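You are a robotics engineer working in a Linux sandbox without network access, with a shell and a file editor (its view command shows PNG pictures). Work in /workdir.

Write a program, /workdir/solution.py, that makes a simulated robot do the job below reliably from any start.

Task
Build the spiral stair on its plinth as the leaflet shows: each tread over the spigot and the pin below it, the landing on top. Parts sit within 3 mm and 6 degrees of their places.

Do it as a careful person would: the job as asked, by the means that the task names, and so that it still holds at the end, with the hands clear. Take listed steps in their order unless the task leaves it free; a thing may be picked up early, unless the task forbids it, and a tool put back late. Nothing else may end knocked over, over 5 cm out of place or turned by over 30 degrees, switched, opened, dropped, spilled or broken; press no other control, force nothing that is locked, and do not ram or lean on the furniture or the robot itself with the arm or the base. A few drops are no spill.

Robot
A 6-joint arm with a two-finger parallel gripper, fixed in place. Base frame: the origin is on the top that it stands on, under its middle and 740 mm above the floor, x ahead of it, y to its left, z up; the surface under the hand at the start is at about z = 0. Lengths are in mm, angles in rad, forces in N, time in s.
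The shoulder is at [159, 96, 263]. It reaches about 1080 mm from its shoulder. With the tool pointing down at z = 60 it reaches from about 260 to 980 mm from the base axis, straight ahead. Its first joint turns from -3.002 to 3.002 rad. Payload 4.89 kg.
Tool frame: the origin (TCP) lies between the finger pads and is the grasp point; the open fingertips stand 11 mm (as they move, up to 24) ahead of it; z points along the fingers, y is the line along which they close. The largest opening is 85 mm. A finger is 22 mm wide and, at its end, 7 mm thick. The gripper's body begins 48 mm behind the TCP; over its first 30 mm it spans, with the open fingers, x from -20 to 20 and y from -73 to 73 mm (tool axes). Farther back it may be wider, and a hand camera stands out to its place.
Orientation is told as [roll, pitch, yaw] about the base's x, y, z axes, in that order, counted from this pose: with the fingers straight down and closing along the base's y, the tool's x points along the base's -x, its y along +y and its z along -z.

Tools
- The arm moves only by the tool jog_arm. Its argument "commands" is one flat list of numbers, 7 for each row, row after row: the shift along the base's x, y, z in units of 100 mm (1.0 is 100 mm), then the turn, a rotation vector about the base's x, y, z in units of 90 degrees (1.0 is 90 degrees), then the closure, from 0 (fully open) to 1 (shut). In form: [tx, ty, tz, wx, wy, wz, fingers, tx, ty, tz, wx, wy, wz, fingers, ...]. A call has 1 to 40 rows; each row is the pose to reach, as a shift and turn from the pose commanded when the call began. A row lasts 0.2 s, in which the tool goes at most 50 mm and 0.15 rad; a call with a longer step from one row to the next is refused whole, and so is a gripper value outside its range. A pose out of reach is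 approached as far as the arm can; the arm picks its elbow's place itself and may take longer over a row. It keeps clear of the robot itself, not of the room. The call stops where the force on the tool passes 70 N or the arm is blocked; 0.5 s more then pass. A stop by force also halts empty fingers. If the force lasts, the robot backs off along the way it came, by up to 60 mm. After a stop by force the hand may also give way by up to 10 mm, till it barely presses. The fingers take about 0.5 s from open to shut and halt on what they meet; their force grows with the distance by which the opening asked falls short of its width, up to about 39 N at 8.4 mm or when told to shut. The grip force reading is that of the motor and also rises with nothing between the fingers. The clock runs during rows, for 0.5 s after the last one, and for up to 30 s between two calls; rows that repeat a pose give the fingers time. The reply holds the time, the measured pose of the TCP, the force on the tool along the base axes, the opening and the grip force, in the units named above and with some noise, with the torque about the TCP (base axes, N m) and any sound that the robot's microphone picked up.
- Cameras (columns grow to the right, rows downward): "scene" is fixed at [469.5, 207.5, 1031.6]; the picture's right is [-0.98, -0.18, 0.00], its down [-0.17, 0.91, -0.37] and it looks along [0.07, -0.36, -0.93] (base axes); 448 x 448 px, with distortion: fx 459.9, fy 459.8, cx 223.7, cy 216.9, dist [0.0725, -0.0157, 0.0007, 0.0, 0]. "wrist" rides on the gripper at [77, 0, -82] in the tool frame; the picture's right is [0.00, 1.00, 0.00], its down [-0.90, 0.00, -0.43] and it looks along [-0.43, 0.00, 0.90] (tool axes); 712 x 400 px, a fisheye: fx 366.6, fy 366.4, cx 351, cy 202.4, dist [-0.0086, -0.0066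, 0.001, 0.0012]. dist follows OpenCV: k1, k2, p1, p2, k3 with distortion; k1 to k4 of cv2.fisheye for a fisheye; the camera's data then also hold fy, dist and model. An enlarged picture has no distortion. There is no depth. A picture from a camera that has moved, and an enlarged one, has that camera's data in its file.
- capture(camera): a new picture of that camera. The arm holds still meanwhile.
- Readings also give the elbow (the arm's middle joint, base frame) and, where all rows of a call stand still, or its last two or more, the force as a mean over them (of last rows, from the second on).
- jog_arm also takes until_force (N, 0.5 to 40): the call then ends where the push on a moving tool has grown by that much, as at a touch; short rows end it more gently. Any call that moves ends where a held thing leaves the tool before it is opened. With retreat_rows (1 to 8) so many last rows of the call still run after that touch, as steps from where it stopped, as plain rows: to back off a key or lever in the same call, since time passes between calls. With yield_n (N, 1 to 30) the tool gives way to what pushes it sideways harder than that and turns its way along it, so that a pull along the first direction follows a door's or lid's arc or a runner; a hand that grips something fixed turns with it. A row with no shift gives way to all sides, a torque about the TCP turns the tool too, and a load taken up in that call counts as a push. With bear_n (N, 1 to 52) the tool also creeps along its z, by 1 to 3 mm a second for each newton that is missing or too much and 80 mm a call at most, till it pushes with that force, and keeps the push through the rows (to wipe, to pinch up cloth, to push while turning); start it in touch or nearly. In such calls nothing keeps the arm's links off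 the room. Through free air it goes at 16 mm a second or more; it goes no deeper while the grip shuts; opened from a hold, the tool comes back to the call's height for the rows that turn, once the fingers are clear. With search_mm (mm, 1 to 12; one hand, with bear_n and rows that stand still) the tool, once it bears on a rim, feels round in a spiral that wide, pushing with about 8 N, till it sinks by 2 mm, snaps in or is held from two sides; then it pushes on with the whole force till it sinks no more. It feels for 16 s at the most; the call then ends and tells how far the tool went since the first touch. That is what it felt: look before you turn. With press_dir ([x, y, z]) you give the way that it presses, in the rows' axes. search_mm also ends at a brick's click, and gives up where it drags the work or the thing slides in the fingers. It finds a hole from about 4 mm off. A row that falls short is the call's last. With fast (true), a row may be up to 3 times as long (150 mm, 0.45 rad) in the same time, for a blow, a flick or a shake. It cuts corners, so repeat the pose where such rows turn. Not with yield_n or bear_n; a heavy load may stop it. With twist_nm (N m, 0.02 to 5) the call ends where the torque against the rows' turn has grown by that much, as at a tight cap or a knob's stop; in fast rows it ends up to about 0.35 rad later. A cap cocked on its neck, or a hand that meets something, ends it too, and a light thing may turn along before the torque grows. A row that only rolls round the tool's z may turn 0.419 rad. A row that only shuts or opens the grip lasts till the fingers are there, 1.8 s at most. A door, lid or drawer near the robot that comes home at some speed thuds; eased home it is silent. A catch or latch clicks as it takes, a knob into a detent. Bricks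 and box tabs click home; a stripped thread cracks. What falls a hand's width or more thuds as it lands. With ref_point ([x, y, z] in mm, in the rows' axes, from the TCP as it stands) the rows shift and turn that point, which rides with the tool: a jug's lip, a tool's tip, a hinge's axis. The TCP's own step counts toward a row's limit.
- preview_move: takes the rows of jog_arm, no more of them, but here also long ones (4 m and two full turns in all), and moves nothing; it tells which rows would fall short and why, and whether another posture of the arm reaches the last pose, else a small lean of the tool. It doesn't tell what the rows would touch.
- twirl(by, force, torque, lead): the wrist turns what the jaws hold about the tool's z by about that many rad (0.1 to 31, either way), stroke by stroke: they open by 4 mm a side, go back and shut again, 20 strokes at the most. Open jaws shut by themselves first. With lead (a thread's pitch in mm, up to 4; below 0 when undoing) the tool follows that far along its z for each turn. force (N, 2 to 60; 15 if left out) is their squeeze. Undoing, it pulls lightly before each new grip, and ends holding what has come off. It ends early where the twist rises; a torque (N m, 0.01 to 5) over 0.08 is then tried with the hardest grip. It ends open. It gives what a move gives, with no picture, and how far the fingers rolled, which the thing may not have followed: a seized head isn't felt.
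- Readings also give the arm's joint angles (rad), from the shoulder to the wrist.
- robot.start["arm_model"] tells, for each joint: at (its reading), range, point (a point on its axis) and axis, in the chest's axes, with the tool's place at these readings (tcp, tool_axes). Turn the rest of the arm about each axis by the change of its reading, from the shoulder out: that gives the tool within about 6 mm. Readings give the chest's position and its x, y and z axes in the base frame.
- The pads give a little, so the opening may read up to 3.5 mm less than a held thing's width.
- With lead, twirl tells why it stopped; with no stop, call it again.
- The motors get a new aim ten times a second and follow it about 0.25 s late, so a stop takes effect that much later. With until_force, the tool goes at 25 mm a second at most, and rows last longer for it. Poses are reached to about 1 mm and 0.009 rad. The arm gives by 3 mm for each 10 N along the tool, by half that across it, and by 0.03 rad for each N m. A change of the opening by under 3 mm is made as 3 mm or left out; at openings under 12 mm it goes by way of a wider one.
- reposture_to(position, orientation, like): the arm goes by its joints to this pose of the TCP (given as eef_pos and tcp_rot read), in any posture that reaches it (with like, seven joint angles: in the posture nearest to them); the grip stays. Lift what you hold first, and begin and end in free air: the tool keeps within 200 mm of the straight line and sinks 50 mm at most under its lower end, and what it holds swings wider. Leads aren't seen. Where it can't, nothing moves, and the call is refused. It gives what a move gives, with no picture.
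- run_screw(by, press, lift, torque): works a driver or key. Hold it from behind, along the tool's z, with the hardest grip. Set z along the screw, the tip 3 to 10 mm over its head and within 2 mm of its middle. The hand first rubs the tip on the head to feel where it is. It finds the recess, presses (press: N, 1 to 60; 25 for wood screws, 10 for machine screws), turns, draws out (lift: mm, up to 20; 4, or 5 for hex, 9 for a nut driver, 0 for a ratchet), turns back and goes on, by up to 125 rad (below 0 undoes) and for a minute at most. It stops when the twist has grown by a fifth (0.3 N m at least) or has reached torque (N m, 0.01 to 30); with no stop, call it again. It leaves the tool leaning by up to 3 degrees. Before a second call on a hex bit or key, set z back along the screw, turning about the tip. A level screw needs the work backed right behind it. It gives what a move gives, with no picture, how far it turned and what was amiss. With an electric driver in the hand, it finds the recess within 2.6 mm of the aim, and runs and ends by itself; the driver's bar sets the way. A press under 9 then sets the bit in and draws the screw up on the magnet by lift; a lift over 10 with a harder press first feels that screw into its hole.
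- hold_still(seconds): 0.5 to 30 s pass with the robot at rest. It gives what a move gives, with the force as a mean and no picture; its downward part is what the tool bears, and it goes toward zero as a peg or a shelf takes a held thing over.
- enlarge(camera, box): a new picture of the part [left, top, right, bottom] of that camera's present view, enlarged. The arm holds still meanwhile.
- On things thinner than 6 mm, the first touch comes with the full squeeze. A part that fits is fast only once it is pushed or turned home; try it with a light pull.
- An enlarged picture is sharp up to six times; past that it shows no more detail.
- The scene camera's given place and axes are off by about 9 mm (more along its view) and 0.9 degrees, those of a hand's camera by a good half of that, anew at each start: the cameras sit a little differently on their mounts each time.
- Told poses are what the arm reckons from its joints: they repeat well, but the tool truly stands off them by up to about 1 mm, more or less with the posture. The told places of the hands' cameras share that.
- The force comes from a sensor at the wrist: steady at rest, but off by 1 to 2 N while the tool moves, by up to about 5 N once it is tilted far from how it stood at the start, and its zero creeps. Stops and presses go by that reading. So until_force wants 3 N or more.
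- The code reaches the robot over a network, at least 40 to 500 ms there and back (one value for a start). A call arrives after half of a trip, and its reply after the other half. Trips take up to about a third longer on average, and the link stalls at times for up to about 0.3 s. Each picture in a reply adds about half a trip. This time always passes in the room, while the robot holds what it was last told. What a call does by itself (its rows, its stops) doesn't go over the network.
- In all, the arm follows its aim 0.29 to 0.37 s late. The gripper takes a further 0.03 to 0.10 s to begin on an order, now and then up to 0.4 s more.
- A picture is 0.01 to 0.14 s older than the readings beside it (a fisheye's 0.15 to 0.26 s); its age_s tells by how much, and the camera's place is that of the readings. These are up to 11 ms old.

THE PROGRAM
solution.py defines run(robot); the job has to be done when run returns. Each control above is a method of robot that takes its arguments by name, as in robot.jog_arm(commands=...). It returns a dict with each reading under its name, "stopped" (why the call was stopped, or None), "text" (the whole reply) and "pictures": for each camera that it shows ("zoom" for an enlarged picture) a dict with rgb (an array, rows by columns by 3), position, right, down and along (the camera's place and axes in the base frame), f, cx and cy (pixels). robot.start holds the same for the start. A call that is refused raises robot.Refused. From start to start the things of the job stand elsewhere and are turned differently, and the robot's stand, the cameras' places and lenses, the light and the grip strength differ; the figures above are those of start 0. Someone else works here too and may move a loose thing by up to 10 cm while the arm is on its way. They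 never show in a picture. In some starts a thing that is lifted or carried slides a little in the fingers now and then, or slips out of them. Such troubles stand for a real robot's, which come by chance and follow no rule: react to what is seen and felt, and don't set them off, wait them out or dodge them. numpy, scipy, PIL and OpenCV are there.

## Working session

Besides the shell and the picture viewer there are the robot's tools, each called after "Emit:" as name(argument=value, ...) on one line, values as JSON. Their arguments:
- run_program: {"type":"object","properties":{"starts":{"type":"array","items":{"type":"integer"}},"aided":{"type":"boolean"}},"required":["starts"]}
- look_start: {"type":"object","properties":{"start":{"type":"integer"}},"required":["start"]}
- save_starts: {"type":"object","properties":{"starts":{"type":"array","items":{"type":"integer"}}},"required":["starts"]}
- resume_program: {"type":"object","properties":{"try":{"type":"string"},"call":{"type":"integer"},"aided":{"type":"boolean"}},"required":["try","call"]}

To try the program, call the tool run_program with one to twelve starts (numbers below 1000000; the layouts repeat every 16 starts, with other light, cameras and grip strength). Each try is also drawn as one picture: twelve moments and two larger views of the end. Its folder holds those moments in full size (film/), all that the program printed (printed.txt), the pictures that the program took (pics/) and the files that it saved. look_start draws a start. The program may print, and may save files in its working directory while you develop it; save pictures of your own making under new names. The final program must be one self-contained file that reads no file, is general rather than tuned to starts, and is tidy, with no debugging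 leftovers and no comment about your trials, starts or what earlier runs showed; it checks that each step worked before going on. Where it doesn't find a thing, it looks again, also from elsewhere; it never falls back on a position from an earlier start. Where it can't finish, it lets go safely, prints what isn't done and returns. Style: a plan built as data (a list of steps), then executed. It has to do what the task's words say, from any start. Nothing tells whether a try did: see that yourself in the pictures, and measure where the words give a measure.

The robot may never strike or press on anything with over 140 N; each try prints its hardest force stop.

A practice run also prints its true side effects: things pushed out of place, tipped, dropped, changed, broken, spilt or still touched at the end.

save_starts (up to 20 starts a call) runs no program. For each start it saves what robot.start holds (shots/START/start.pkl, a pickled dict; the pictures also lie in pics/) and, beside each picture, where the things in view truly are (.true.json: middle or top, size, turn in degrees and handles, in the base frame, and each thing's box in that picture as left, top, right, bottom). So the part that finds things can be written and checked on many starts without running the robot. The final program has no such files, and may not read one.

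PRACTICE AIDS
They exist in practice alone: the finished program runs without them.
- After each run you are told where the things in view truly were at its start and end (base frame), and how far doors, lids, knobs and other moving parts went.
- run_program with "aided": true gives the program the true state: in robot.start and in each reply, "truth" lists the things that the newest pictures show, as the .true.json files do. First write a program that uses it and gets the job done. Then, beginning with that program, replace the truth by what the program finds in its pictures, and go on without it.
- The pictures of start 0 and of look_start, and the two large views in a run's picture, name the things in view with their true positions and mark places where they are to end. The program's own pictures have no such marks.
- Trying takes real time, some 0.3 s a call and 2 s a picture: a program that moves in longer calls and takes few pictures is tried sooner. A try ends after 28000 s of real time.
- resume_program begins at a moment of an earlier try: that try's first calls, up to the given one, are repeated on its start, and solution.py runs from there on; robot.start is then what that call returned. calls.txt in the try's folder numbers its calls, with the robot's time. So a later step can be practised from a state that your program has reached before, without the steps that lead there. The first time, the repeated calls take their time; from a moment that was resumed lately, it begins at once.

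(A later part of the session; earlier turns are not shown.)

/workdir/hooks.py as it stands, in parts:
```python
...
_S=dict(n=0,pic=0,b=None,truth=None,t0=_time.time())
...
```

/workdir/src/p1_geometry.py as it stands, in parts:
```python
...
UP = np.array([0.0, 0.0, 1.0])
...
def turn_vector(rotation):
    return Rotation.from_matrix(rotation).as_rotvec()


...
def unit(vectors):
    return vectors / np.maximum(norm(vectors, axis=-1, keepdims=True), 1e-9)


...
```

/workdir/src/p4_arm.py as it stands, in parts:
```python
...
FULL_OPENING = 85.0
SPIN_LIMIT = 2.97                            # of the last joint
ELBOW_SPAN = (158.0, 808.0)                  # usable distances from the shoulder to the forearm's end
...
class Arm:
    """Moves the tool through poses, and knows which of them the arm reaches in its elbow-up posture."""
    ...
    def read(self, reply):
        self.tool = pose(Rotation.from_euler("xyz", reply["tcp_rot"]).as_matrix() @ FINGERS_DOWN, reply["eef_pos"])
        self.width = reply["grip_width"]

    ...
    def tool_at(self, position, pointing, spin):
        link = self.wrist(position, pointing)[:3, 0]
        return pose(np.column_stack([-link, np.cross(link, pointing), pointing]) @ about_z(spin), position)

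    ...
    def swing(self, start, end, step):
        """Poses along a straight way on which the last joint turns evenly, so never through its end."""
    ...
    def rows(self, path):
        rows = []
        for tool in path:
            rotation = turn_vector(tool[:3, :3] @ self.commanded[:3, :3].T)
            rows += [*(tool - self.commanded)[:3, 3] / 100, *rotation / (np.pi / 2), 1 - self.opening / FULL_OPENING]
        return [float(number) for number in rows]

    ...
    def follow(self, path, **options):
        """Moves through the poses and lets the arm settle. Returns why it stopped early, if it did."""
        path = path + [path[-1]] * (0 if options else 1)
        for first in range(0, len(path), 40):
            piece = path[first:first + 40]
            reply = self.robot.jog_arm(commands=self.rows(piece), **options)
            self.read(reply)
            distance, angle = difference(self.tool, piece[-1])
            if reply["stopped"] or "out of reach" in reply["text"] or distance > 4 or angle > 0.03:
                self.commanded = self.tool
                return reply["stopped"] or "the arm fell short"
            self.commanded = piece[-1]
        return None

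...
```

```bash
cd /workdir && cat src/p5_grips.py src/p6_job.py
```

```text
# ---------------------------------------------------------------- grips

APPROACH = 85.0                              # length of the straight way into and out of a grip


class Grip:
    """A way to hold a part: the tool's pose in the part's axes, and the width between the pads."""

    def __init__(self, tool, width, cost, firm):
        self.tool, self.width, self.cost = tool, width, cost
        self.firm = firm                     # fit for setting the part on the stair, with the part in full view
        self.opening = width + 16


@lru_cache(maxsize=None)
def grips(shape):
    """Grips across the round pieces on the part's axis, the plainest first."""
    # width, height of the middle, depths between the pads, cost, firm
    pieces = [(30, 15.0, (9.0, 5.5), 0.0, True), (12, 30.0, (4.8, 3.3, 2.0), 4.0, False)]
    if shape is LANDING:
        pieces = [(14, 47.0, (18.0, 8.0), 0.0, True), (30, 15.0, (9.0, 5.5), 2.0, True)]
    swivels = [-8, 8, -172, 172, *range(-165, 181, 15)]
    pitches = [0] + [side * pitch for pitch in (8, 16, 24, 32, 40, 50, 60, 75, 90, 105, 120, 135, 150, 170)
                     for side in (-1, 1)]
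    middle = 15 if shape is LANDING else 0
    found = []
    for (width, height, depths, cost, firm), swivel, pitch in product(pieces, swivels, pitches):
        rotation = about_z(np.radians(swivel + 180)) @ FINGERS_DOWN @ turn([0, np.radians(pitch), 0])
        behind = 3.0 * np.cos(np.radians(swivel)) if width == 30 else 0.0      # keeps the pads off the plate
        for (rank, depth), aside in product(enumerate(depths), (0.0, -3.0, 3.0, -6.0, 6.0)):
            effort = cost + abs(swivel - middle) / 60 + abs(pitch) / 25 + 0.8 * rank + (aside - behind) ** 2 / 40
            found.append(Grip(pose(rotation, UP * height - rotation @ [aside, 0.0, fingertip(width) - depth]), width,
                              effort, firm and abs(swivel - middle) <= 45 and abs(pitch) <= 32))
    return sorted(found, key=lambda grip: grip.cost)


def backed(tool, distance):
    return tool @ pose(None, -UP * distance)


@lru_cache(maxsize=None)
def fits(shape, grip):
    """Whether the hand can come, open, to the grip and shut without meeting the rest of the part."""
    ways = [(grip.width + 2, 0.0, 1.0)] + [(grip.opening, back, 0.6) for back in (0, 10, 20, 35, 50, 65)]
    return not any(clash(shape, np.eye(4), hand_shape(opening), backed(grip.tool, back), margin)
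                   for opening, back, margin in ways)
# ---------------------------------------------------------------- the job

SURE = 0.55                                  # share of a thing's edges that a picture must bear out
HOVER = 17.0                                 # a part this high over its seat is just clear of the spigot
OVERHEAD = 72.0                              # and this high it is clear of the balusters
KIT = [TREAD] * 5 + [LANDING]


class Part:
    def __init__(self, shape, place):
        self.shape, self.place = shape, place

    def middle(self):
        return apply(self.place, self.shape.middle)


class Bench:
    """What is known of the things on the bench, and the ways to move among them and to look at them."""

    def __init__(self, robot):
        self.robot, self.arm = robot, Arm(robot)
        self.lens = View(robot.start["pictures"]["wrist"])
        self.mount = inverse(self.arm.tool) @ self.lens.told
        self.correction = np.eye(4)          # of the hand camera's told pose
        self.stair = None                    # the plinth with what is built on it, as one part
        self.built = []                      # parts on the stair, placed in the plinth's axes
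        self.loose = []
        self.leaflet = None
        self.held = None                     # placed in the tool's axes
        self.grip = None

    def things(self, but=()):
        known = [self.stair, self.leaflet, Part(STAND, np.eye(4)), *self.loose]
        return [thing for thing in known if thing and thing not in but]

    # ---- moving

    def free(self, tool, opening, load=None, margin=10.0, but=()):
        """Whether hand, wrist and load keep the margin to the bench and the things on it."""
        bodies = [(hand_shape(round(opening)), tool), (WRIST, self.arm.wrist(tool[:3, 3], tool[:3, 2]))]
        if load:
            bodies.append((load.shape, tool @ load.place))
        for shape, place in bodies:
            points = apply(place, shape.wire)
            if points[:, 2].min() < margin and not (load and shape is load.shape and margin < 5):
                return False
            if self.leaflet and apply(inverse(self.leaflet.place), points)[:, 0].max() > WALL_BEHIND_LEAFLET:
                return False
            for thing in self.things(but):
                if shape is WRIST and thing.shape is STAND:
                    continue
                room = {LEAFLET: 15.0 + margin, STAND: min(margin, 4.0)}.get(thing.shape, margin)
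                if clash(thing.shape, thing.place, shape, place, room):
                    return False
        return True

    def aloft(self, tool, height):
        """A pose over the given one, shifted toward the middle of the arm's range as far as needed."""
        position = np.array([*tool[:2, 3], max(tool[2, 3], height)])
        outward = (position - self.arm.shoulder) * [1, 1, 0]
        for shift in np.arange(0, 300, 15) * np.sign(550 - norm(outward)):
            raised = self.arm.tool_at(position + shift * unit(outward), tool[:3, 2], self.arm.spin(tool))
            if self.arm.reaches(raised):
                break
        return raised

    def route(self, goal, then=()):
        """A free way from here to the goal that the robot can follow, along with the poses after it; or None."""
        arm, start = self.arm, self.arm.commanded
        opening = self.grip.width if self.held else FULL_OPENING
        ways = [[]]
        for height in max(start[2, 3], goal[2, 3]) + np.array([0, 50, 110, 190]):
            first, last = self.aloft(start, height), self.aloft(goal, height)
            outward = ((first + last)[:3, 3] / 2 - arm.shoulder) * [1, 1, 0]
            around = arm.shoulder * [1, 1, 0] + unit(outward) * np.clip(norm(outward), 450, 700) + UP * height
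            ways += [[first, last], [first, arm.tool_at(around, -UP, (arm.spin(start) + arm.spin(goal)) / 2), last]]
        for way in ways:
            corners, path = [start, *way, goal], []
            for here, there in zip(corners, corners[1:]):
                path += arm.swing(here, there, 30.0) + [there]
            between = [tool for tool in path if max(difference(tool, start) * np.array([1, 100])) > 25]
            if all(map(arm.reaches, between)) and all(self.free(tool, opening, self.held) for tool in between):
                if arm.allows(path + list(then)):
                    return path
        return None

    def go(self, goals):
        """Goes to the first of the poses that can be reached."""
        for goal in goals:
            if self.arm.reaches(goal) and self.free(goal, self.grip.width if self.held else FULL_OPENING, self.held):
                path = self.route(goal)
                if path:
                    return self.arm.move(path)
        raise Setback("no free way")

    # ---- looking

    def blocked(self, view, tool, but=()):
        view.blockers = [(finger_shape(2 * round(self.arm.width / 2)), tool)]
        view.blockers += [(thing.shape, thing.place) for thing in self.things(but) if thing.shape is not LEAFLET]
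        if self.held and self.held not in but:
            view.blockers.append((self.held.shape, tool @ self.held.place))
        view.tool = tool
        return view

    def foreseen(self, tool, but=()):
        """The hand camera's view from a pose of the tool, without taking a picture."""
        view = copy.copy(self.lens)
        view.camera = tool @ self.mount @ self.correction
        return self.blocked(view, tool, but)

    def snap(self, points=None, room=0.0, but=()):
        """A picture from the hand, enlarged on the points with `room` mm around them."""
        if points is None:
            picture = self.robot.capture(camera="wrist")["pictures"]["wrist"]
        else:
            wide = self.foreseen(self.arm.tool)
            pixels, size = wide.project(points), np.array(wide.rgb.shape[1::-1])
            border = 6 + room * wide.focal / norm(points.mean(0) - wide.camera[:3, 3])
            low = np.clip(pixels.min(0) - border, [40, 0], size - [100, 60])
            high = np.clip(pixels.max(0) + border, low + 60, size - [40, 0])
            picture = self.robot.enlarge(camera="wrist", box=[int(v) for v in (*low, *high)])["pictures"]["zoom"]
        view = View(picture, self.correction)
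        return self.blocked(view, view.told @ inverse(self.mount), but)

    def look_at(self, thing, distance, spin=None, slant=0.25):
        """Brings the empty hand to where its camera sees the thing from about that far."""
        arm, middle = self.arm, thing.middle()
        points = apply(thing.place, thing.shape.wire[::len(thing.shape.wire) // 60])
        wanted = arm.spin(arm.commanded) if spin is None else spin
        options = []
        for yaw, more, farther in product(np.radians(np.arange(0, 360, 20)), (0.0, 0.2, 0.4), (1.0, 1.3, 1.6)):
            rotation = about_z(yaw) @ FINGERS_DOWN
            sight = distance * farther * np.array([-np.sin(slant + more), 0.0, np.cos(slant + more)])
            tool = pose(rotation, middle - rotation @ (self.mount[:3, 3] + sight))
            if arm.reaches(tool):
                unseen = 1 - self.foreseen(tool, [thing]).shows(points).mean()
                options.append((abs(arm.spin(tool) - wanted) + 3 * more + 3 * farther + 8 * unseen, tool))
        arm.opening = FULL_OPENING
        self.go(tool for _, tool in sorted(options, key=lambda option: option[0]))

    def measure(self, thing, span, turns=(0.0,)):
        """Finds the thing within `span` mm of its known place and notes its pose. False if it is not there."""
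        view = self.snap(apply(thing.place, thing.shape.wire), span, [thing])
        place, share = locate(view, thing.shape, spun(thing.shape, thing.place, turns), span)
        if share >= SURE:
            thing.place = place
        return share >= SURE

    def measure_held(self):
        """Finds how the part sits in the fingers."""
        part = self.held
        if abs(self.arm.width - self.grip.width) < 8:
            view = self.snap(apply(self.arm.tool @ part.place, part.shape.wire), 4.0, [part])
            guess = view.tool @ part.place
            slides = [(0, 0, 0)], list(product((-0.1, 0, 0.1), np.arange(-0.6, 0.61, 0.06), np.arange(-0.3, 0.31, 0.06)))
            for turns in slides:
                guesses = [guess @ pose(turn(t), UP * 15) @ pose(None, -UP * 15) for t in turns]
                place, share = locate(view, part.shape, guesses, 14.0, tries=6)
                if share >= SURE + 0.1:
                    break
            if share >= SURE:
                part.place = inverse(view.tool) @ place
                return view
        raise Setback(f"the {part.shape.name} is not in the fingers as it should be")


class Builder(Bench):
    """The steps of the job."""

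    def find_plinth(self):
        """Sights the plinth from afar, then measures it from above."""
        arm = self.arm
        self.stair = None
        for swing in (0.0, 0.6, -1.2, 0.6):
            outward = about_z(swing) @ (arm.commanded[:3, 3] - arm.shoulder) * [1, 1, 0]
            above = arm.shoulder * [1, 1, 0] + unit(outward) * (400.0 if swing else norm(outward))
            self.go([self.aloft(arm.tool_at(above, -UP, arm.spin(arm.commanded)), 350.0)])
            views = [View(self.robot.capture(camera="scene")["pictures"]["scene"]), self.snap()]
            score, place = max((sightings(view, PLINTH, 1)[0] for view in views), key=lambda sighting: sighting[0])
            if score < 1.1:
                continue
            self.go([self.aloft(arm.tool_at(place[:3, 3], -UP, 0.0), 350.0)])
            stair = Part(self.stair_shape(), place)
            self.look_at(stair, 330.0)
            if self.measure_stair(stair):
                self.stair = stair
                return
        raise Setback("the plinth is not to be seen")

    def stair_shape(self):
        shape = Shape("stair").join(PLINTH, np.eye(4))
        for part in self.built:
            shape.join(part.shape, part.place)
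        return shape

    def measure_stair(self, stair):
        """Finds the plinth near its known place, however it is turned."""
        view = self.snap(apply(stair.place, stair.shape.wire), 60.0, [stair])
        spread = (10, 10, 10, 0.02, 0.02, 0.1)
        guesses = [stair.place @ pose(about_z(angle)) for angle in np.radians(np.arange(0, 360, 3))]
        place, _ = locate(view, stair.shape, guesses, 120.0, spread=spread)
        quarters = [refine(view, stair.shape, place @ pose(about_z(k * np.pi / 2)), spread, 2.0) for k in range(4)]
        shares = [view.support(stair.shape, quarter)[0] for quarter in quarters]
        if max(shares) >= SURE:
            stair.place = quarters[np.argmax(shares)]
        return max(shares) >= SURE

    def calibrate(self):
        """Finds how the hand camera truly sits, from views of the plinth, and where the leaflet stands."""
        views, places, around = [], [], []
        for spin, slant, distance in ((0.0, 0.35, 330.0), (-2.0, 0.15, 270.0), (2.0, 0.5, 270.0)):
            self.look_at(self.stair, distance, spin, slant)
            views.append(self.snap(apply(self.stair.place, PLINTH.wire), 15.0, [self.stair]))
            around.append(self.snap())
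            place, share = locate(views[-1], PLINTH, spun(PLINTH, self.stair.place, (-0.03, 0, 0.03)), 35.0,
                                  spread=(10, 10, 10, 0.02, 0.02, 0.1))
            if share < SURE:
                raise Setback("the plinth is not where it was")
            places.append(inverse(views[-1].camera) @ place)
        level = pose(about_z(heading(self.stair.place)), self.stair.place[:3, 3] * [1, 1, 0])
        corners = PLINTH.face + UP * PLINTH_TOP

        def misses(numbers):
            plinth = level @ pose(about_z(numbers[8]), [*numbers[6:8], 0.0])
            seen = [apply(view.told @ nudged(np.eye(4), numbers[:6]) @ place, corners) for view, place in zip(views, places)]
            return np.r_[np.ravel(seen - apply(plinth, corners)), numbers[:6] / [10, 10, 10, 0.015, 0.015, 0.015]]

        fit = least_squares(misses, np.zeros(9), x_scale="jac")
        if abs(fit.fun[:-6]).max() > 2.5:
            raise Setback("the views of the plinth do not agree")
        self.correction = nudged(np.eye(4), fit.x[:6])
        self.stair.place = level @ pose(about_z(fit.x[8]), [*fit.x[6:8], 0.0])
        for view in around:
            view.camera = view.told @ self.correction
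        scene = View(self.robot.start["pictures"]["scene"])
        self.leaflet = Part(LEAFLET, leaflet_pose(around + [scene], self.stair.place))

    def missing(self):
        """The kinds of part of which fewer are known than the stair needs."""
        known = [part.shape for part in [*self.built, *self.loose, self.held] if part]
        return [shape for shape in (TREAD, LANDING) if known.count(shape) < KIT.count(shape)]

    def unexplained(self, view, least):
        """Patches on the bench that may be missing parts, the likeliest first."""
        found = [(score, Part(shape, place)) for shape in self.missing() for score, place in sightings(view, shape, 14)]
        return [part for score, part in sorted(found, key=lambda sighting: -sighting[0])
                if score > least and self.may_lie_at(part.middle())]

    def may_lie_at(self, point):
        back, aside, _ = apply(inverse(self.leaflet.place), point)
        return (norm(point - self.stair.middle()) < 650 and back < (0 if abs(aside) < 210 else WALL_BEHIND_LEAFLET)
                and all(norm((point - part.middle())[:2]) > 40 for part in self.loose))

    def find_parts(self):
        """Looks where the scene camera shows something like a part, then all round, till all parts are known."""
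        scene = View(self.robot.capture(camera="scene")["pictures"]["scene"])
        spots = self.unexplained(scene, 1.7)
        row = heading(self.leaflet.place) + np.pi / 2
        spots += [Part(TREAD, pose(None, self.stair.place[:3, 3] + polar(280.0, row + angle) - TREAD.middle * [1, 1, 0]))
                  for angle in np.radians([0, 180, 40, 140, 90])]
        for spot in spots:
            if not self.missing():
                return
            if not self.may_lie_at(spot.middle()):
                continue
            self.look_at(spot, 360.0, slant=0.35)
            for part in self.unexplained(self.snap(), 1.3):
                if (part.shape in self.missing() and norm(part.middle() - spot.middle()) < 300
                        and self.may_lie_at(part.middle()) and self.measure(part, 25.0, np.radians(np.arange(-16, 17, 4)))):
                    self.loose.append(part)
        if self.missing():
            raise Setback(f"a {self.missing()[0].name} is not to be found")

    # ---- picking up

    def seating_path(self, target, in_hand):
        tool = target @ inverse(in_hand)
        return [shifted(tool, UP * height) for height in (OVERHEAD, 55.0, 35.0, HOVER, 0.0)]

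    def can_seat(self, grip, in_hand):
        """Whether the hand, holding a part so, can set it on the stair and draw back."""
        path = self.seating_path(self.stair.place @ seat(len(self.built)), in_hand)
        path += [backed(path[-1], distance) for distance in (25.0, 50.0, APPROACH)]
        return (grip.firm and all(map(self.arm.reaches, path))
                and all(self.free(tool, grip.opening, margin=0.5) for tool in path))

    def pick_plans(self, part, direct):
        """Grips with which the part can be taken from where it lies."""
        for grip in grips(part.shape):
            tool = part.place @ grip.tool
            if tool[2, 2] > -0.4 or (direct and not grip.firm):
                continue
            path, load = [backed(tool, distance) for distance in (0.0, 15.0, 35.0, 60.0, APPROACH)], Part(part.shape, inverse(grip.tool))
            if (all(map(self.arm.reaches, path)) and fits(part.shape, grip)
                    and all(self.free(tool, grip.opening, None, 3.0, [part]) for tool in path)
                    and all(self.free(tool, grip.width, load, 1.0, [part]) for tool in path[1:])
                    and (self.can_seat(grip, load.place) if direct else next(self.parkings(grip, load, [part]), None) is not None)):
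                yield grip

    def approach(self, shape):
        """Chooses the part of that kind that is easiest to take, and brings the open hand over it."""
        for direct in (True, False):
            plans = [(grip, part) for part in self.loose if part.shape is shape
                     for grip in islice(self.pick_plans(part, direct), 6)]
            for grip, part in sorted(plans, key=lambda plan: plan[0].cost + norm(plan[1].middle() - self.stair.middle()) / 300):
                tool = part.place @ grip.tool
                path = self.route(backed(tool, APPROACH), [tool])
                if path:
                    self.arm.opening = grip.opening + 20
                    self.arm.move(path)
                    return part, grip
        raise Setback(f"no {shape.name} can be gripped where it lies")

    def pick(self, shape):
        arm = self.arm
        part, grip = self.approach(shape)
        planned = part.place
        if not self.measure(part, 15.0, (-0.05, 0.0, 0.05)):
            self.loose.remove(part)
            raise Setback(f"the {shape.name} is no longer where it was")
        if max(difference(planned, part.place) * np.array([1, 100])) > 10:
            raise Setback(f"the {shape.name} has shifted")
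        tool = part.place @ grip.tool
        arm.opening = grip.opening
        arm.move(line(arm.commanded, backed(tool, APPROACH), 20.0))
        touched = arm.slide(tool, 5.0, until_force=6.0)
        if touched or not self.measure(part, 8.0) or norm((part.place @ grip.tool - arm.tool)[:3, 3]) > 5:
            arm.slide(backed(arm.commanded, APPROACH))
            raise Setback(f"the fingers did not get round the {shape.name}")
        arm.trim(part.place @ grip.tool)
        arm.set_opening(0.0)
        self.loose.remove(part)
        self.held, self.grip = Part(shape, inverse(grip.tool)), grip
        lifted = shifted(arm.commanded, UP * 15)
        arm.move(line(arm.commanded, lifted, 5.0) + line(lifted, backed(lifted, APPROACH), 20.0))
        self.measure_held()

    # ---- setting down

    def parkings(self, grip, load, but=()):
        """Poses of the tool at which the load stands on the bare bench, fit to be taken anew."""
        front = heading(self.leaflet.place) + np.pi
        for (distance, angle), spin in product(product((200.0, 260.0), (0.0, 0.4, -0.4)), (0.0, 0.8, -0.8, 1.6, -1.6, 2.4, -2.4)):
            middle = self.stair.place[:3, 3] * [1, 1, 0] + polar(distance, front + angle)
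            rotation = about_z(heading(self.arm.tool_at(middle, -UP, spin)))
            place = pose(rotation, middle - rotation @ load.shape.middle * [1, 1, 0])
            tool = place @ inverse(load.place)
            path = [shifted(tool, UP * 40), tool, backed(tool, APPROACH)]
            if (all(map(self.arm.reaches, path)) and all(self.free(tool, grip.opening, margin=1.0, but=but) for tool in path)
                    and not any(clash(thing.shape, thing.place, load.shape, place, 20.0) for thing in self.things(but))):
                yield tool

    def release(self):
        """Opens the fingers, draws back, and returns the part as it was left."""
        part = Part(self.held.shape, self.arm.tool @ self.held.place)
        self.arm.set_opening(self.grip.opening)
        self.held = None
        self.arm.slide(backed(self.arm.commanded, APPROACH), 15.0)
        return part

    def park(self):
        """Sets the held part down on the bench."""
        arm = self.arm
        self.go(shifted(tool, UP * 40) for tool in self.parkings(self.grip, self.held))
        self.measure_held()
        place = arm.tool @ self.held.place
        level = pose(about_z(heading(place)), place[:3, 3]) @ inverse(self.held.place)
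        arm.move(line(arm.commanded, level, 10.0))
        arm.slide(shifted(level, -UP * (place[2, 3] + 2.0)), 3.0, until_force=4.0)
        self.loose.append(self.release())

    def measure_target(self):
        """Looks past the held part at the top of the stair; returns the pose that the held part must get."""
        stair, level = self.stair, len(self.built)
        top = self.built[-1] if self.built else Part(PLINTH, np.eye(4))
        step = pose(about_z(STEP_ANGLE), UP * RISE) if self.built else seat(0)
        over = self.seating_path(stair.place @ seat(level), self.held.place)[0]
        points = apply(stair.place @ seat(level - 1), TREAD.wire[abs(TREAD.wire[:, 2] - 28) < 9])
        sideways = unit(over[:3, 1] * [1, 1, 0])
        options = [shifted(over, aside * sideways + back * np.cross(UP, sideways) + UP * 8)
                   for aside, back in product((-90, -65, -40, 65, 90, 115), (-30, 0, 30))]
        self.go(sorted(options, key=lambda tool: difference(tool, over)[0] / 400 - self.foreseen(tool, [stair]).shows(points).mean()))
        self.measure_held()
        view = self.snap(points, 12.0 if self.built else 45.0, [stair])
        place, share = locate(view, top.shape, [stair.place @ top.place], 8.0, spread=(3, 3, 1, 0.004, 0.004, 0.05))
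        if share < SURE:
            self.stair.doubtful = True
            raise Setback("the stair is no longer where it was")
        stair.place = place @ inverse(top.place)
        target = place @ step
        return pose(about_z(heading(target)), target[:3, 3])

    def set_on_stair(self):
        """Lowers the held part over the spigot and the pin, and lets go once it is down."""
        arm = self.arm
        target = self.measure_target()
        over, *_, hover, _ = self.seating_path(target, self.held.place)
        arm.move(line(arm.commanded, over, 25.0))
        try:
            arm.move(line(over, hover, 5.0), until_force=6.0)
            self.measure_held()
            arm.trim(shifted(target, UP * HOVER) @ inverse(self.held.place))
            arm.slide(shifted(arm.commanded, -UP * (HOVER + 3.0)), 2.0, until_force=7.0)
            gap = (arm.tool @ self.held.place)[2, 3] - target[2, 3]
            if gap > 2.0:
                raise Setback(f"the {self.held.shape.name} stopped {gap:.1f} mm over its seat")
        except Setback:
            arm.slide(shifted(arm.commanded, UP * (over[2, 3] - arm.commanded[2, 3])), 8.0)
            raise
        part = self.release()
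        arm.set_opening(FULL_OPENING)
        seen = self.measure(part, 8.0)
        distance, angle = difference(part.place, target)
        if not seen or distance > 2.0 or angle > 0.05:
            self.loose += [part] if seen else []
            raise Setback(f"the {part.shape.name} does not sit in its place")
        self.built.append(Part(part.shape, seat(len(self.built))))
        self.stair.shape = self.stair_shape()

    def add_part(self, level):
        """Brings the stair up to and including its part number `level`."""
        while len(self.built) <= level:
            if not self.held:
                if self.missing():
                    self.find_parts()
                self.pick(KIT[len(self.built)])
            if self.can_seat(self.grip, self.held.place):
                self.set_on_stair()
            else:
                self.park()


PLAN = [("find the plinth", Builder.find_plinth, ()),
        ("calibrate the hand camera", Builder.calibrate, ()),
        ("find the treads and the landing", Builder.find_parts, ()),
        *[(f"fit tread {level + 1}", Builder.add_part, (level,)) for level in range(5)],
        ("fit the landing", Builder.add_part, (5,))]


def run(robot):
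    builder = Builder(robot)
    for name, step, arguments in PLAN:
        for _ in range(3):
            try:
                step(builder, *arguments)
                break
            except Setback as setback:
                print(f"{name}: {setback}")
        else:
            print("not done:", name)
            return
```

```bash
cd /workdir && cat hooks.py build.sh log.sh dev.py; ls runs; ls
```

```text
# ================= development hooks (not part of the final program)
import time as _time, pickle as _pickle, traceback as _tb
np.set_printoptions(precision=1,suppress=True,linewidth=200)
_S=dict(n=0,pic=0,b=None,truth=None,t0=_time.time())
def _P(T): return f"[{T[0,3]:.1f} {T[1,3]:.1f} {T[2,3]:.1f}] yaw {np.degrees(heading(T)):.1f} lean {np.degrees(lean(T)):.1f}"
def _log(*a): print(f"#{_S['n']}",*a,flush=True)
_locate=locate
def locate(view,shape,places,span,*a,**k):
    t=_time.process_time(); place,share=_locate(view,shape,places,span,*a,**k); _S['pic']+=1
    im=view.rgb.copy(); _,px,_=view.visible_edges(shape,place); q=view.match(shape,place,1.0)[3]
    for (u,v),w in zip(px,q): cv2.circle(im,(int(round(u*16)),int(round(v*16))),14,(0,255,255) if w>.15 else (255,0,255),-1,cv2.LINE_AA,4)
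    cv2.imwrite(f"fit{_S['pic']:03d}.jpg",im[...,::-1])
    v=copy.copy(view); v._gradients={}
    _pickle.dump(dict(view={k:x for k,x in v.__dict__.items() if k not in('blockers','rgb')},jpg=cv2.imencode('.jpg',view.rgb,[cv2.IMWRITE_JPEG_QUALITY,97,cv2.IMWRITE_JPEG_SAMPLING_FACTOR,cv2.IMWRITE_JPEG_SAMPLING_FACTOR_444])[1],blockers=[(s.name,p) for s,p in view.blockers],width=_S['b'].arm.width,level=len(_S['b'].built),shape=shape.name,places=places[:200],span=span,place=place,a=a,k=k),open(f"fit{_S['pic']:03d}.pkl",'wb'))
    _log(f"  fit{_S['pic']:03d} {shape.name} share {share:.2f} n {len(px)} {_P(place)} moved {norm(place[:3,3]-places[len(places)//2][:3,3]):.1f} cpu {_time.process_time()-t:.1f}")
    return place,share
class _Spy:
    def __init__(s,r): s._r=r; s.start=r.start; s.Refused=r.Refused
    def __getattr__(s,name):
        def call(**k):
            r=getattr(s._r,name)(**k); _S['n']+=1
            if name=='preview_move' and 'short' in r['text']: _log('  preview:',r['text'][:130])
            if name=='jog_arm':
                extra=[l for l in r['text'].split('\n') if l.split(':')[0] not in('clock','eef_pos','tcp_rot','ft_force','mean force','wrist_torque','grip_width','finger_force','joint angles','elbow','chest position','chest axes',"joints allow a turn about the tool's z of")]
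                if extra or 'until_force' in k: _log('  jog',r['clock'],r['eef_pos'],'F',r['ft_force'],'w',r['grip_width'],[e[:110] for e in extra])
            if r.get('truth'):
                now={(t['name'],tuple(t['centre']),t['yaw'],t['tilt']) for t in r['truth']}
                new=now-(_S['truth'] or set()); _S['truth']=now|(_S['truth'] or set())
                if new and not (_S['b'] and _S['b'].held): _log('  TRUE',[x for x in new if 'blank' not in x[0]])
            return r
        return call
def _wrap(cls,name):
    f=getattr(cls,name)
    def g(self,*a,**k):
        _S['b']=self; t=_time.process_time()
        r=f(self,*a,**k); x=''
        if name=='calibrate': x=f"{self.correction[:3,3]} {np.degrees(turn_vector(self.correction[:3,:3]))} plinth {_P(self.stair.place)} leaflet {_P(self.leaflet.place@pose(None,[96.5,0,0]))}"
        if name=='measure_held':
            d=self.grip.tool@self.held.place; x=f"off {d[:3,3]} {np.degrees(turn_vector(d[:3,:3]))} w {self.arm.width}"
        if name=='approach': x=f"{_P(r[0].place)} grip w{r[1].width} cost {r[1].cost:.1f} {_P(r[1].tool)}"
        if name=='measure_target': x=_P(r)
        _log(name,x,f"cpu {_time.process_time()-t:.1f}"); return r
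    setattr(cls,name,g)
for _n in 'find_plinth calibrate find_parts approach pick park measure_target measure_held set_on_stair'.split(): _wrap(Builder,_n)
PLAN=[(n,getattr(Builder,f.__name__),a) for n,f,a in PLAN]
_run=run
def run(robot):
    if 'arm_model' not in robot.start: robot.start['arm_model']=ARM_MODEL
    for c in('wrist','scene'):
        if c not in robot.start['pictures']: robot.start['pictures'][c]=robot.capture(camera=c)['pictures'][c]
    try: _run(_Spy(robot))
    finally: print(' '*1500+f"END built {len(_S['b'].built)} calls {_S['n']} real {_time.time()-_S['t0']:.0f} cpu {_time.process_time():.0f}")
#!/bin/bash
cd /workdir
python - "$@" <<'P'
import glob,sys,pickle
s='\n\n'.join(open(f).read().rstrip('\n')+'\n' for f in sorted(glob.glob('src/p*.py')))
if 'final' not in sys.argv:
    s+=open('hooks.py').read()+'\nARM_MODEL='+repr(pickle.load(open('shots/0/start.pkl','rb'))['arm_model'])+'\n'
    for f in sys.argv[1:]: s+=open(f).read()
open('solution.py','w').write(s)
P
python -c "import solution"
#!/bin/bash
# log.sh START [filter-out regex]
d=$(ls -d /workdir/runs/*_start$1 /workdir/runs/*_start$1_* 2>/dev/null| sort | tail -1); echo $d; sed 's/^  *END/END/' $d/printed.txt | grep -Ev "${2:-zzzz}" | cut -c1-${3:-220}
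import glob,pickle,json,sys,time
from PIL import Image
for f in sorted(glob.glob('/workdir/src/p*.py')): exec(compile(open(f).read(),f,'exec'))
np.set_printoptions(precision=2,suppress=True,linewidth=160)
def overlay(view,items,gain=1.0):
    im=(255*(view.rgb/255.)**gain).astype(np.uint8).copy()
    for shape,place in items:
        _,px,_=view.visible_edges(shape,place); q=view.match(shape,place,1.0)[3]
        for (u,v),k in zip(px,q): cv2.circle(im,(int(round(u*16)),int(round(v*16))),14,(0,255,255) if k>.15 else (255,0,255),-1,cv2.LINE_AA,4)
    return im
def montage(ims,path,cols=2,width=1500):
    h=max(i.shape[0] for i in ims);w=max(i.shape[1] for i in ims)
    M=Image.new('RGB',(w*cols,h*((len(ims)+cols-1)//cols)))
    for k,i in enumerate(ims): M.paste(Image.fromarray(i),(k%cols*w,k//cols*h))
    if M.width>width: M=M.resize((width,M.height*width//M.width),Image.LANCZOS)
    M.save(path)
def true_pose(t):
    off={'stair tread':[35.5,0,0],'stair landing':[35.5,17.8,0],'stair plinth':[0,0,0],'leaflet':[96.5,0,0]}[t['name']]
    R=about_z(np.radians(t['yaw']+{'stair plinth':-90,'leaflet':90}.get(t['name'],0)))
    return pose(R,np.array([*t['centre'][:2],t['foot_top_z'][0]])-R@off)
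002_start1
003_start2
004_start7
005_start15
006_start14
007_start7
008_start7
build.sh
common.py
dev.py
hooks.py
lay.py
log.sh
mont.py
pics
runs
shapefit.py
shots
solution.py
src
start0
t1.py
t2.py
tri.py
```

```bash
cd /workdir && cat > x_wrap.py <<'E'

def run(robot):
    arm=Arm(robot)
    def J(r): return r['joint angles'], r['eef_pos'], r['tcp_rot'], r['stopped']
    p=arm.tool[:3,3]+[0,0,100]
    a=arm.tool_at(p,-UP,-2.6)
    print(arm.follow(arm.swing(arm.tool,a,30)))
    # unwrapped
    for sign in (1,):
        b=arm.tool_at(p,-UP,2.4)
        path=arm.swing(a,b,30)
        print(len(path))
        rows=[];prev=np.zeros(3)
        for t in path:
            v=turn_vector(t[:3,:3]@arm.commanded[:3,:3].T)
            alt=v-2*np.pi*unit(v)
            v=min((v,alt),key=lambda x:norm(x-prev)); prev=v
            rows+=[0,0,0,*v/(np.pi/2),0]
        rows=[float(x) for x in rows]
        print('wrapped',robot.preview_move(commands=arm.rows(path))['text'][:300])
        try:
            print('unwrapped',robot.preview_move(commands=rows)['text'][:300])
            print(J(robot.jog_arm(commands=rows)))
        except robot.Refused as e: print('refused',e)
    # flipped posture test
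    r=robot.hold_still(seconds=0.5); print(r['text'])
E
./build.sh x_wrap.py
```

```text
(no output)
```

Emit:
run_program(starts=[7], aided=true)

```text
start 7: the program ran to its end; ended at 13 s after 5 calls; force stops 0; side effects: none; picture: runs/009_start7/film.png
truly, at the start (base frame, mm): stair plinth middle [503.0, -263.0, 17.0], turned 171.0 degrees; stair tread middle [720.0, -191.0, 46.0], turned 169.0 degrees; stair tread middle [716.0, -4.0, 38.0], turned 174.0 degrees; stair tread middle [848.0, -175.0, 46.0], turned -5.0 degrees; stair tread middle [323.0, -187.0, 46.0], turned -85.0 degrees; stair tread middle [202.0, -188.0, 46.0], turned -92.0 degrees; stair landing middle [184.0, -328.0, 52.0], turned -167.0 degrees; leaflet middle [502.0, -510.0, 133.0], turned 180.0 degrees; landing board middle [265.0, -260.0, 4.0], turned 180.0 degrees; lime spindle blank middle [50.0, -563.0, 23.0], turned 101.0 degrees
truly, at the end (base frame, mm): stair plinth middle [503.0, -263.0, 17.0], turned 171.0 degrees; stair tread middle [720.0, -191.0, 46.0], turned 169.0 degrees; stair tread middle [716.0, -4.0, 38.0], turned 174.0 degrees; stair tread middle [848.0, -175.0, 46.0], turned -5.0 degrees; stair tread middle [323.0, -187.0, 46.0], turned -85.0 degrees; stair tread middle [202.0, -188.0, 46.0], turned -92.0 degrees; stair landing middle [184.0, -328.0, 52.0], turned -167.0 degrees; leaflet middle [502.0, -510.0, 133.0], turned 180.0 degrees; landing board middle [265.0, -260.0, 4.0], turned 180.0 degrees
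None
39
wrapped would fall short: row 25, 26, 27, 28, 29, 30, 31, 32, 33, 34, 35, 36, 37, 38, 39 (row 25: joint 6 at its end (1 is at the shoulder); short by 1.0 mm and 2.618 rad; another posture of the arm reaches the last pose)
unwrapped every row is in reach
([-1.239, -0.049, 0.0, 1.688, 1.639, 1.571, 2.4], [339.8, -400.9, 419.0], [0.0, 0.0, 2.644], None)
clock: 13.4
eef_pos: [339.8, -400.9, 419.0]
tcp_rot: [0.0, 0.002, 2.646]
ft_force: [-0.2, 0.5, -0.7]
mean force: [-0.09, 0.22, -0.52]
wrist_torque: [-0.07, -0.03, 0.01]
grip_width: 85.1
finger_force: 0.1
joint angles: [-1.239, -0.051, 0.0, 1.688, 1.639, 1.571, 2.398]
elbow: [60.0, 22.1, 688.0]
chest position: [-0.0, 0.1, 262.9]
chest axes: [[1.0, 0.0, 0.0], [0.0, 1.0, 0.0], [0.0, 0.0, 1.0]]
```

```bash
cd /workdir && python - <<'E'
s=open('src/p4_arm.py').read()
s=s.replace('''        rows = []
        for tool in path:
            rotation = turn_vector(tool[:3, :3] @ self.commanded[:3, :3].T)
''','''        """The path as rows of a move, with turns counted on past half a circle."""
        rows, rotation = [], np.zeros(3)
        for tool in path:
            short = turn_vector(tool[:3, :3] @ self.commanded[:3, :3].T)
            long = short - 2 * np.pi * unit(short)
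            rotation = long if norm(long - rotation) < norm(short - rotation) else short
''')
s=s.replace('''range(0, len(path), 40):
            piece = path[first:first + 40]''','''range(0, len(path), ROWS_IN_A_CALL):
            piece = path[first:first + ROWS_IN_A_CALL]''')
s=s.replace('''SPIN_LIMIT = 2.97 ''','''ROWS_IN_A_CALL = 28
SPIN_LIMIT = 2.97 ''')
open('src/p4_arm.py','w').write(s)
E
./build.sh
```

```text
(no output)
```

Emit:
run_program(starts=[7,3,6,4], aided=true)

```text
start 7: the program ran to its end; ended at 385 s after 226 calls; force stops 0; side effects: none; picture: runs/010_start7/film.png
truly, at the start (base frame, mm): stair plinth middle [503.0, -263.0, 17.0], turned 171.0 degrees; stair tread middle [720.0, -191.0, 46.0], turned 169.0 degrees; stair tread middle [716.0, -4.0, 38.0], turned 174.0 degrees; stair tread middle [848.0, -175.0, 46.0], turned -5.0 degrees; stair tread middle [323.0, -187.0, 46.0], turned -85.0 degrees; stair tread middle [202.0, -188.0, 46.0], turned -92.0 degrees; stair landing middle [184.0, -328.0, 52.0], turned -167.0 degrees; leaflet middle [502.0, -510.0, 133.0], turned 180.0 degrees; landing board middle [265.0, -260.0, 4.0], turned 180.0 degrees; lime spindle blank middle [50.0, -563.0, 23.0], turned 101.0 degrees
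truly, at the end (base frame, mm): stair plinth middle [503.0, -263.0, 17.0], turned 171.0 degrees; stair tread middle [474.0, -243.0, 84.0], turned 146.0 degrees; stair tread middle [469.0, -270.0, 108.0], turned -170.0 degrees; stair tread middle [484.0, -293.0, 132.0], turned -125.0 degrees; stair tread middle [497.0, -228.0, 60.0], turned 101.0 degrees; stair tread middle [511.0, -298.0, 156.0], turned -80.0 degrees; stair landing middle [544.0, -269.0, 186.0], turned -36.0 degrees; leaflet middle [502.0, -510.0, 133.0], turned 180.0 degrees; landing board middle [265.0, -260.0, 4.0], turned 180.0 degrees; tread board middle [755.0, -260.0, 4.0], turned -180.0 degrees
0 measure_held off [ 0.3 -0.4 -0.4] [-0.5  0.2 -0.1] w 14.1 cpu 0.1
#210 pick  cpu 0.8
#214   fit054 landing share 0.90 n 323 [564.7 -187.9 221.5] yaw -34.3 lean 1.1 moved 0.4 cpu 0.1
#214 measure_held off [ 0.3 -0.1 -0.2] [-0.2  0.3 -0.1] w 14.1 cpu 0.1
#215   fit055 tread share 0.81 n 389 [506.6 -263.0 117.3] yaw -79.9 lean 0.3 moved 1.2 cpu 0.1
#215 measure_target [506.5 -263.0 141.3] yaw -34.9 lean 0.0 cpu 0.4
#217   jog 372.0 [505.5, -262.5, 212.1] F [-0.1, 0.3, -2.0] w 14.1 []
#218   fit056 landing share 0.87 n 325 [507.0 -262.8 157.9] yaw -34.7 lean 0.6 moved 0.1 cpu 0.1
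#218 measure_held off [ 0.4 -0.2 -0.2] [-0.2  0.2 -0. ] w 14.1 cpu 0.1
#222   jog 379.2 [505.6, -263.1, 195.9] F [-1.1, -0.1, 0.2] w 14.1 ['stopped in row 11: the force on the tool changed by as much as was asked; the commanded pose now lies on the r']
#226   fit057 landing share 0.92 n 378 [506.4 -263.3 142.1] yaw -35.2 lean 0.4 moved 0.6 cpu 0.1
#226 set_on_stair  cpu 0.7
                                                                                                                                                                                                                                                                                                                                                                                                                                                                                                                                                                                                                                                                                                                                                                                                                                                                                                                                                                                                                                                                                                                                                                                                                                                                                                                                                                                                                                                                                                                                                            END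 built 6 calls 226 real 329 cpu 38

start 3: the program ran to its end; ended at 341 s after 202 calls; force stops 0; side effects: none; picture: runs/010_start3/film.png
truly, at the start (base frame, mm): stair plinth middle [304.0, -542.0, 17.0], turned -90.0 degrees; stair tread middle [230.0, -212.0, 46.0], turned 154.0 degrees; stair tread middle [129.0, -375.0, 38.0], turned -88.0 degrees; stair tread middle [352.0, -248.0, 46.0], turned -91.0 degrees; stair tread middle [237.0, -727.0, 46.0], turned 5.0 degrees; stair tread middle [237.0, -848.0, 46.0], turned -2.0 degrees; stair landing middle [380.0, -863.0, 52.0], turned 12.0 degrees; tread board middle [292.0, -295.0, 4.0], turned -89.0 degrees; leaflet middle [562.0, -579.0, 133.0], turned -90.0 degrees; pear bowl blank middle [630.0, -85.0, 21.0], turned -171.0 degrees
truly, at the end (base frame, mm): stair plinth middle [304.0, -542.0, 17.0], turned -90.0 degrees; stair tread middle [337.0, -529.0, 156.0], turned 20.0 degrees; stair tread middle [289.0, -574.0, 84.0], turned -115.0 degrees; stair tread middle [316.0, -574.0, 108.0], turned -70.0 degrees; stair tread middle [271.0, -554.0, 60.0], turned -160.0 degrees; stair tread middle [336.0, -556.0, 132.0], turned -25.0 degrees; stair landing middle [303.0, -501.0, 186.0], turned 65.0 degrees; leaflet middle [562.0, -579.0, 133.0], turned -90.0 degrees; tread board middle [292.0, -295.0, 4.0], turned -89.0 degrees; landing board middle [310.0, -785.0, 4.0], turned -90.0 degrees
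 moved 0.7 cpu 0.1
#187   fit048 landing share 0.85 n 469 [355.2 -876.5 107.4] yaw 12.1 lean 0.2 moved 0.3 cpu 0.1
#187 measure_held off [ 0.3  0.  -0.1] [-0.  -0.2 -0.2] w 13.6 cpu 0.1
#187 pick  cpu 0.9
#190   fit049 landing share 0.80 n 468 [401.2 -472.0 221.3] yaw 65.6 lean 0.8 moved 0.5 cpu 0.1
#190 measure_held off [ 0.  -0.4 -0.1] [-0.3 -0.  -0.1] w 13.6 cpu 0.2
#191   fit050 tread share 0.87 n 292 [304.3 -540.5 117.4] yaw 20.0 lean 0.1 moved 0.7 cpu 0.1
#191 measure_target [304.3 -540.5 141.4] yaw 65.0 lean 0.0 cpu 0.4
#193   jog 327.1 [303.6, -539.4, 212.4] F [-0.7, 0.3, -0.4] w 13.6 []
#194   fit051 landing share 0.79 n 469 [303.4 -540.3 158.6] yaw 65.2 lean 0.5 moved 0.1 cpu 0.2
#194 measure_held off [ 0.1 -0.4 -0.1] [-0.3 -0.1 -0.1] w 13.6 cpu 0.2
#198   jog 334.1 [303.9, -540.1, 195.0] F [-0.1, 1.5, 5.0] w 13.6 []
#202   fit052 landing share 0.78 n 539 [303.6 -540.5 141.9] yaw 64.7 lean 0.2 moved 1.0 cpu 0.2
#202 set_on_stair  cpu 0.9
                                                                                                                                                                                                                                                                                                                                                                                                                                                                                                                                                                                                                                                                                                                                                                                                                                                                                                                                                                                                                                                                                                                                                                                                                                                                                                                                                                                                                                                                                              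                                                              END built 6 calls 202 real 311 cpu 31

start 6: the program ran to its end; ended at 326 s after 201 calls; force stops 0; side effects: none; picture: runs/010_start6/film.png
truly, at the start (base frame, mm): stair plinth middle [261.0, -543.0, 17.0], turned -79.0 degrees; stair tread middle [249.0, -183.0, 46.0], turned 98.0 degrees; stair tread middle [229.0, -357.0, 46.0], turned -8.0 degrees; stair tread middle [368.0, -328.0, 46.0], turned 165.0 degrees; stair tread middle [231.0, -742.0, 46.0], turned 1.0 degrees; stair tread middle [223.0, -863.0, 46.0], turned -6.0 degrees; stair landing middle [359.0, -840.0, 52.0], turned -178.0 degrees; pear bowl blank middle [630.0, -85.0, 21.0], turned -171.0 degrees; leaflet middle [550.0, -540.0, 133.0], turned -90.0 degrees; tread board middle [304.0, -301.0, 4.0], turned -92.0 degrees; oak bowl blank middle [615.0, 35.0, 17.0], turned -126.0 degrees
truly, at the end (base frame, mm): stair plinth middle [261.0, -543.0, 17.0], turned -79.0 degrees; stair tread middle [292.0, -526.0, 156.0], turned 30.0 degrees; stair tread middle [230.0, -561.0, 60.0], turned -149.0 degrees; stair tread middle [279.0, -574.0, 108.0], turned -60.0 degrees; stair tread middle [252.0, -578.0, 84.0], turned -105.0 degrees; stair tread middle [296.0, -553.0, 132.0], turned -15.0 degrees; stair landing middle [254.0, -505.0, 186.0], turned 75.0 degrees; leaflet middle [550.0, -540.0, 133.0], turned -90.0 degrees; tread board middle [304.0, -301.0, 4.0], turned -92.0 degrees; landing board middle [299.0, -805.0, 4.0], turned -94.0 degrees
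52.0), -178.0, 0)]
#186   fit049 landing share 0.83 n 291 [392.2 -822.1 107.3] yaw -178.1 lean 0.5 moved 1.0 cpu 0.1
#186 measure_held off [-1.  -0.1  0. ] [ 0.1  0.3 -0.8] w 14.0 cpu 0.1
#186 pick  cpu 0.7
#189   fit050 landing share 0.82 n 297 [170.8 -516.1 221.1] yaw 75.5 lean 0.3 moved 0.4 cpu 0.1
#189 measure_held off [-0.9 -0.4 -0.2] [-0.3  0.1 -0.7] w 14.0 cpu 0.1
#190   fit051 tread share 0.84 n 403 [261.4 -544.2 118.4] yaw 30.3 lean 0.1 moved 0.2 cpu 0.1
#190 measure_target [261.4 -544.1 142.4] yaw 75.3 lean 0.0 cpu 0.3
#192   jog 312.8 [261.5, -543.7, 212.4] F [0.4, 1.1, -0.8] w 14.0 []
#193   fit052 landing share 0.85 n 297 [261.7 -544.3 158.8] yaw 75.1 lean 0.2 moved 0.2 cpu 0.1
#193 measure_held off [-0.8 -0.5 -0.1] [-0.3  0.1 -0.6] w 14.0 cpu 0.1
#197   jog 319.6 [261.0, -543.6, 195.4] F [0.4, 0.9, 4.0] w 14.0 []
#201   fit053 landing share 0.89 n 335 [262.0 -544.5 142.1] yaw 75.2 lean 0.4 moved 0.6 cpu 0.1
#201 set_on_stair  cpu 0.6
                                                                                                                                                                                                                                                                                                                                                                                                                                                                                                                                                                                                                                                                                                                                                                                                                                                                                                                                                                                                                                                                                                                                                                                                                                                                                                                                                                                                                                                                                              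                                                              END built 6 calls 201 real 295 cpu 30

start 4: the program ran to its end; ended at 291 s after 188 calls; force stops 0; side effects: none; picture: runs/010_start4/film.png
truly, at the start (base frame, mm): stair plinth middle [255.0, -528.0, 17.0], turned 177.0 degrees; stair tread middle [266.0, -223.0, 46.0], turned -42.0 degrees; stair tread middle [149.0, -368.0, 38.0], turned -92.0 degrees; stair tread middle [421.0, -232.0, 46.0], turned -65.0 degrees; stair tread middle [233.0, -725.0, 46.0], turned 1.0 degrees; stair tread middle [224.0, -846.0, 46.0], turned -6.0 degrees; stair landing middle [377.0, -753.0, 52.0], turned 169.0 degrees; tread board middle [310.0, -295.0, 4.0], turned -90.0 degrees; leaflet middle [561.0, -577.0, 133.0], turned -90.0 degrees
truly, at the end (base frame, mm): stair plinth middle [255.0, -528.0, 17.0], turned 177.0 degrees; stair tread middle [265.0, -562.0, 156.0], turned -73.0 degrees; stair tread middle [224.0, -512.0, 84.0], turned 152.0 degrees; stair tread middle [238.0, -560.0, 132.0], turned -118.0 degrees; stair tread middle [245.0, -494.0, 60.0], turned 107.0 degrees; stair tread middle [221.0, -539.0, 108.0], turned -163.0 degrees; stair landing middle [377.0, -753.0, 52.0], turned 169.0 degrees; leaflet middle [561.0, -577.0, 133.0], turned -90.0 degrees; tread board middle [310.0, -295.0, 4.0], turned -90.0 degrees; landing board middle [301.0, -789.0, 4.0], turned -94.0 degrees
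  cpu 0.9
#176   fit042 tread share 0.84 n 357 [146.2 -562.2 197.9] yaw -72.8 lean 0.2 moved 0.6 cpu 0.1
#176 measure_held off [ 0.4  0.  -0.5] [ 0.2 -0.6 -0.4] w 29.9 cpu 0.1
#177   fit043 tread share 0.86 n 245 [255.4 -527.9 94.4] yaw -118.0 lean 0.0 moved 0.6 cpu 0.1
#177 measure_target [255.4 -527.9 118.4] yaw -73.0 lean 0.0 cpu 0.3
#179   jog 278.4 [255.4, -526.6, 165.5] F [0.0, 0.5, -1.1] w 29.9 []
#180   fit044 tread share 0.84 n 357 [256.1 -527.2 135.5] yaw -72.8 lean 0.3 moved 0.2 cpu 0.1
#180 measure_held off [ 0.3 -0.  -0.2] [ 0.2 -0.4 -0.4] w 29.9 cpu 0.1
#184   jog 284.6 [255.2, -527.4, 148.1] F [-0.7, 1.8, 5.8] w 29.9 []
#188   fit045 tread share 0.79 n 404 [255.7 -528.2 117.6] yaw -72.7 lean 0.7 moved 0.4 cpu 0.1
#188 set_on_stair  cpu 0.6
fit the landing: no landing can be gripped where it lies
fit the landing: no landing can be gripped where it lies
fit the landing: no landing can be gripped where it lies
not done: fit the landing
                                                                                                                                                                                                                                                                                                                                                                                                                                                                                                                                                                                                                                                                                                                                                                                                                                                                                                                                                                                                                                                                                                                                                                                                                                                                                                                                                                                                                                                                                              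                                                              END built 5 calls 188 real 276 cpu 46
```

```bash
cd /workdir && python - <<'E'
s=open('hooks.py').read()
s=s.replace('''def _log(*a): print(f"#{_S['n']}",*a,flush=True)''','''_print=print
def _log(*a):
    with open('log.txt','a') as f: _print(f"#{_S['n']}",*a,file=f)
def print(*a): _log('!!',*a); _print(f"#{_S['n']}",*a,flush=True)''')
s=s.replace("print(' '*1500+f\"END","print(f\"END")
open('hooks.py','w').write(s)
E
sed -i 's#printed.txt#log.txt#' log.sh; ./build.sh
```

```text
(no output)
```

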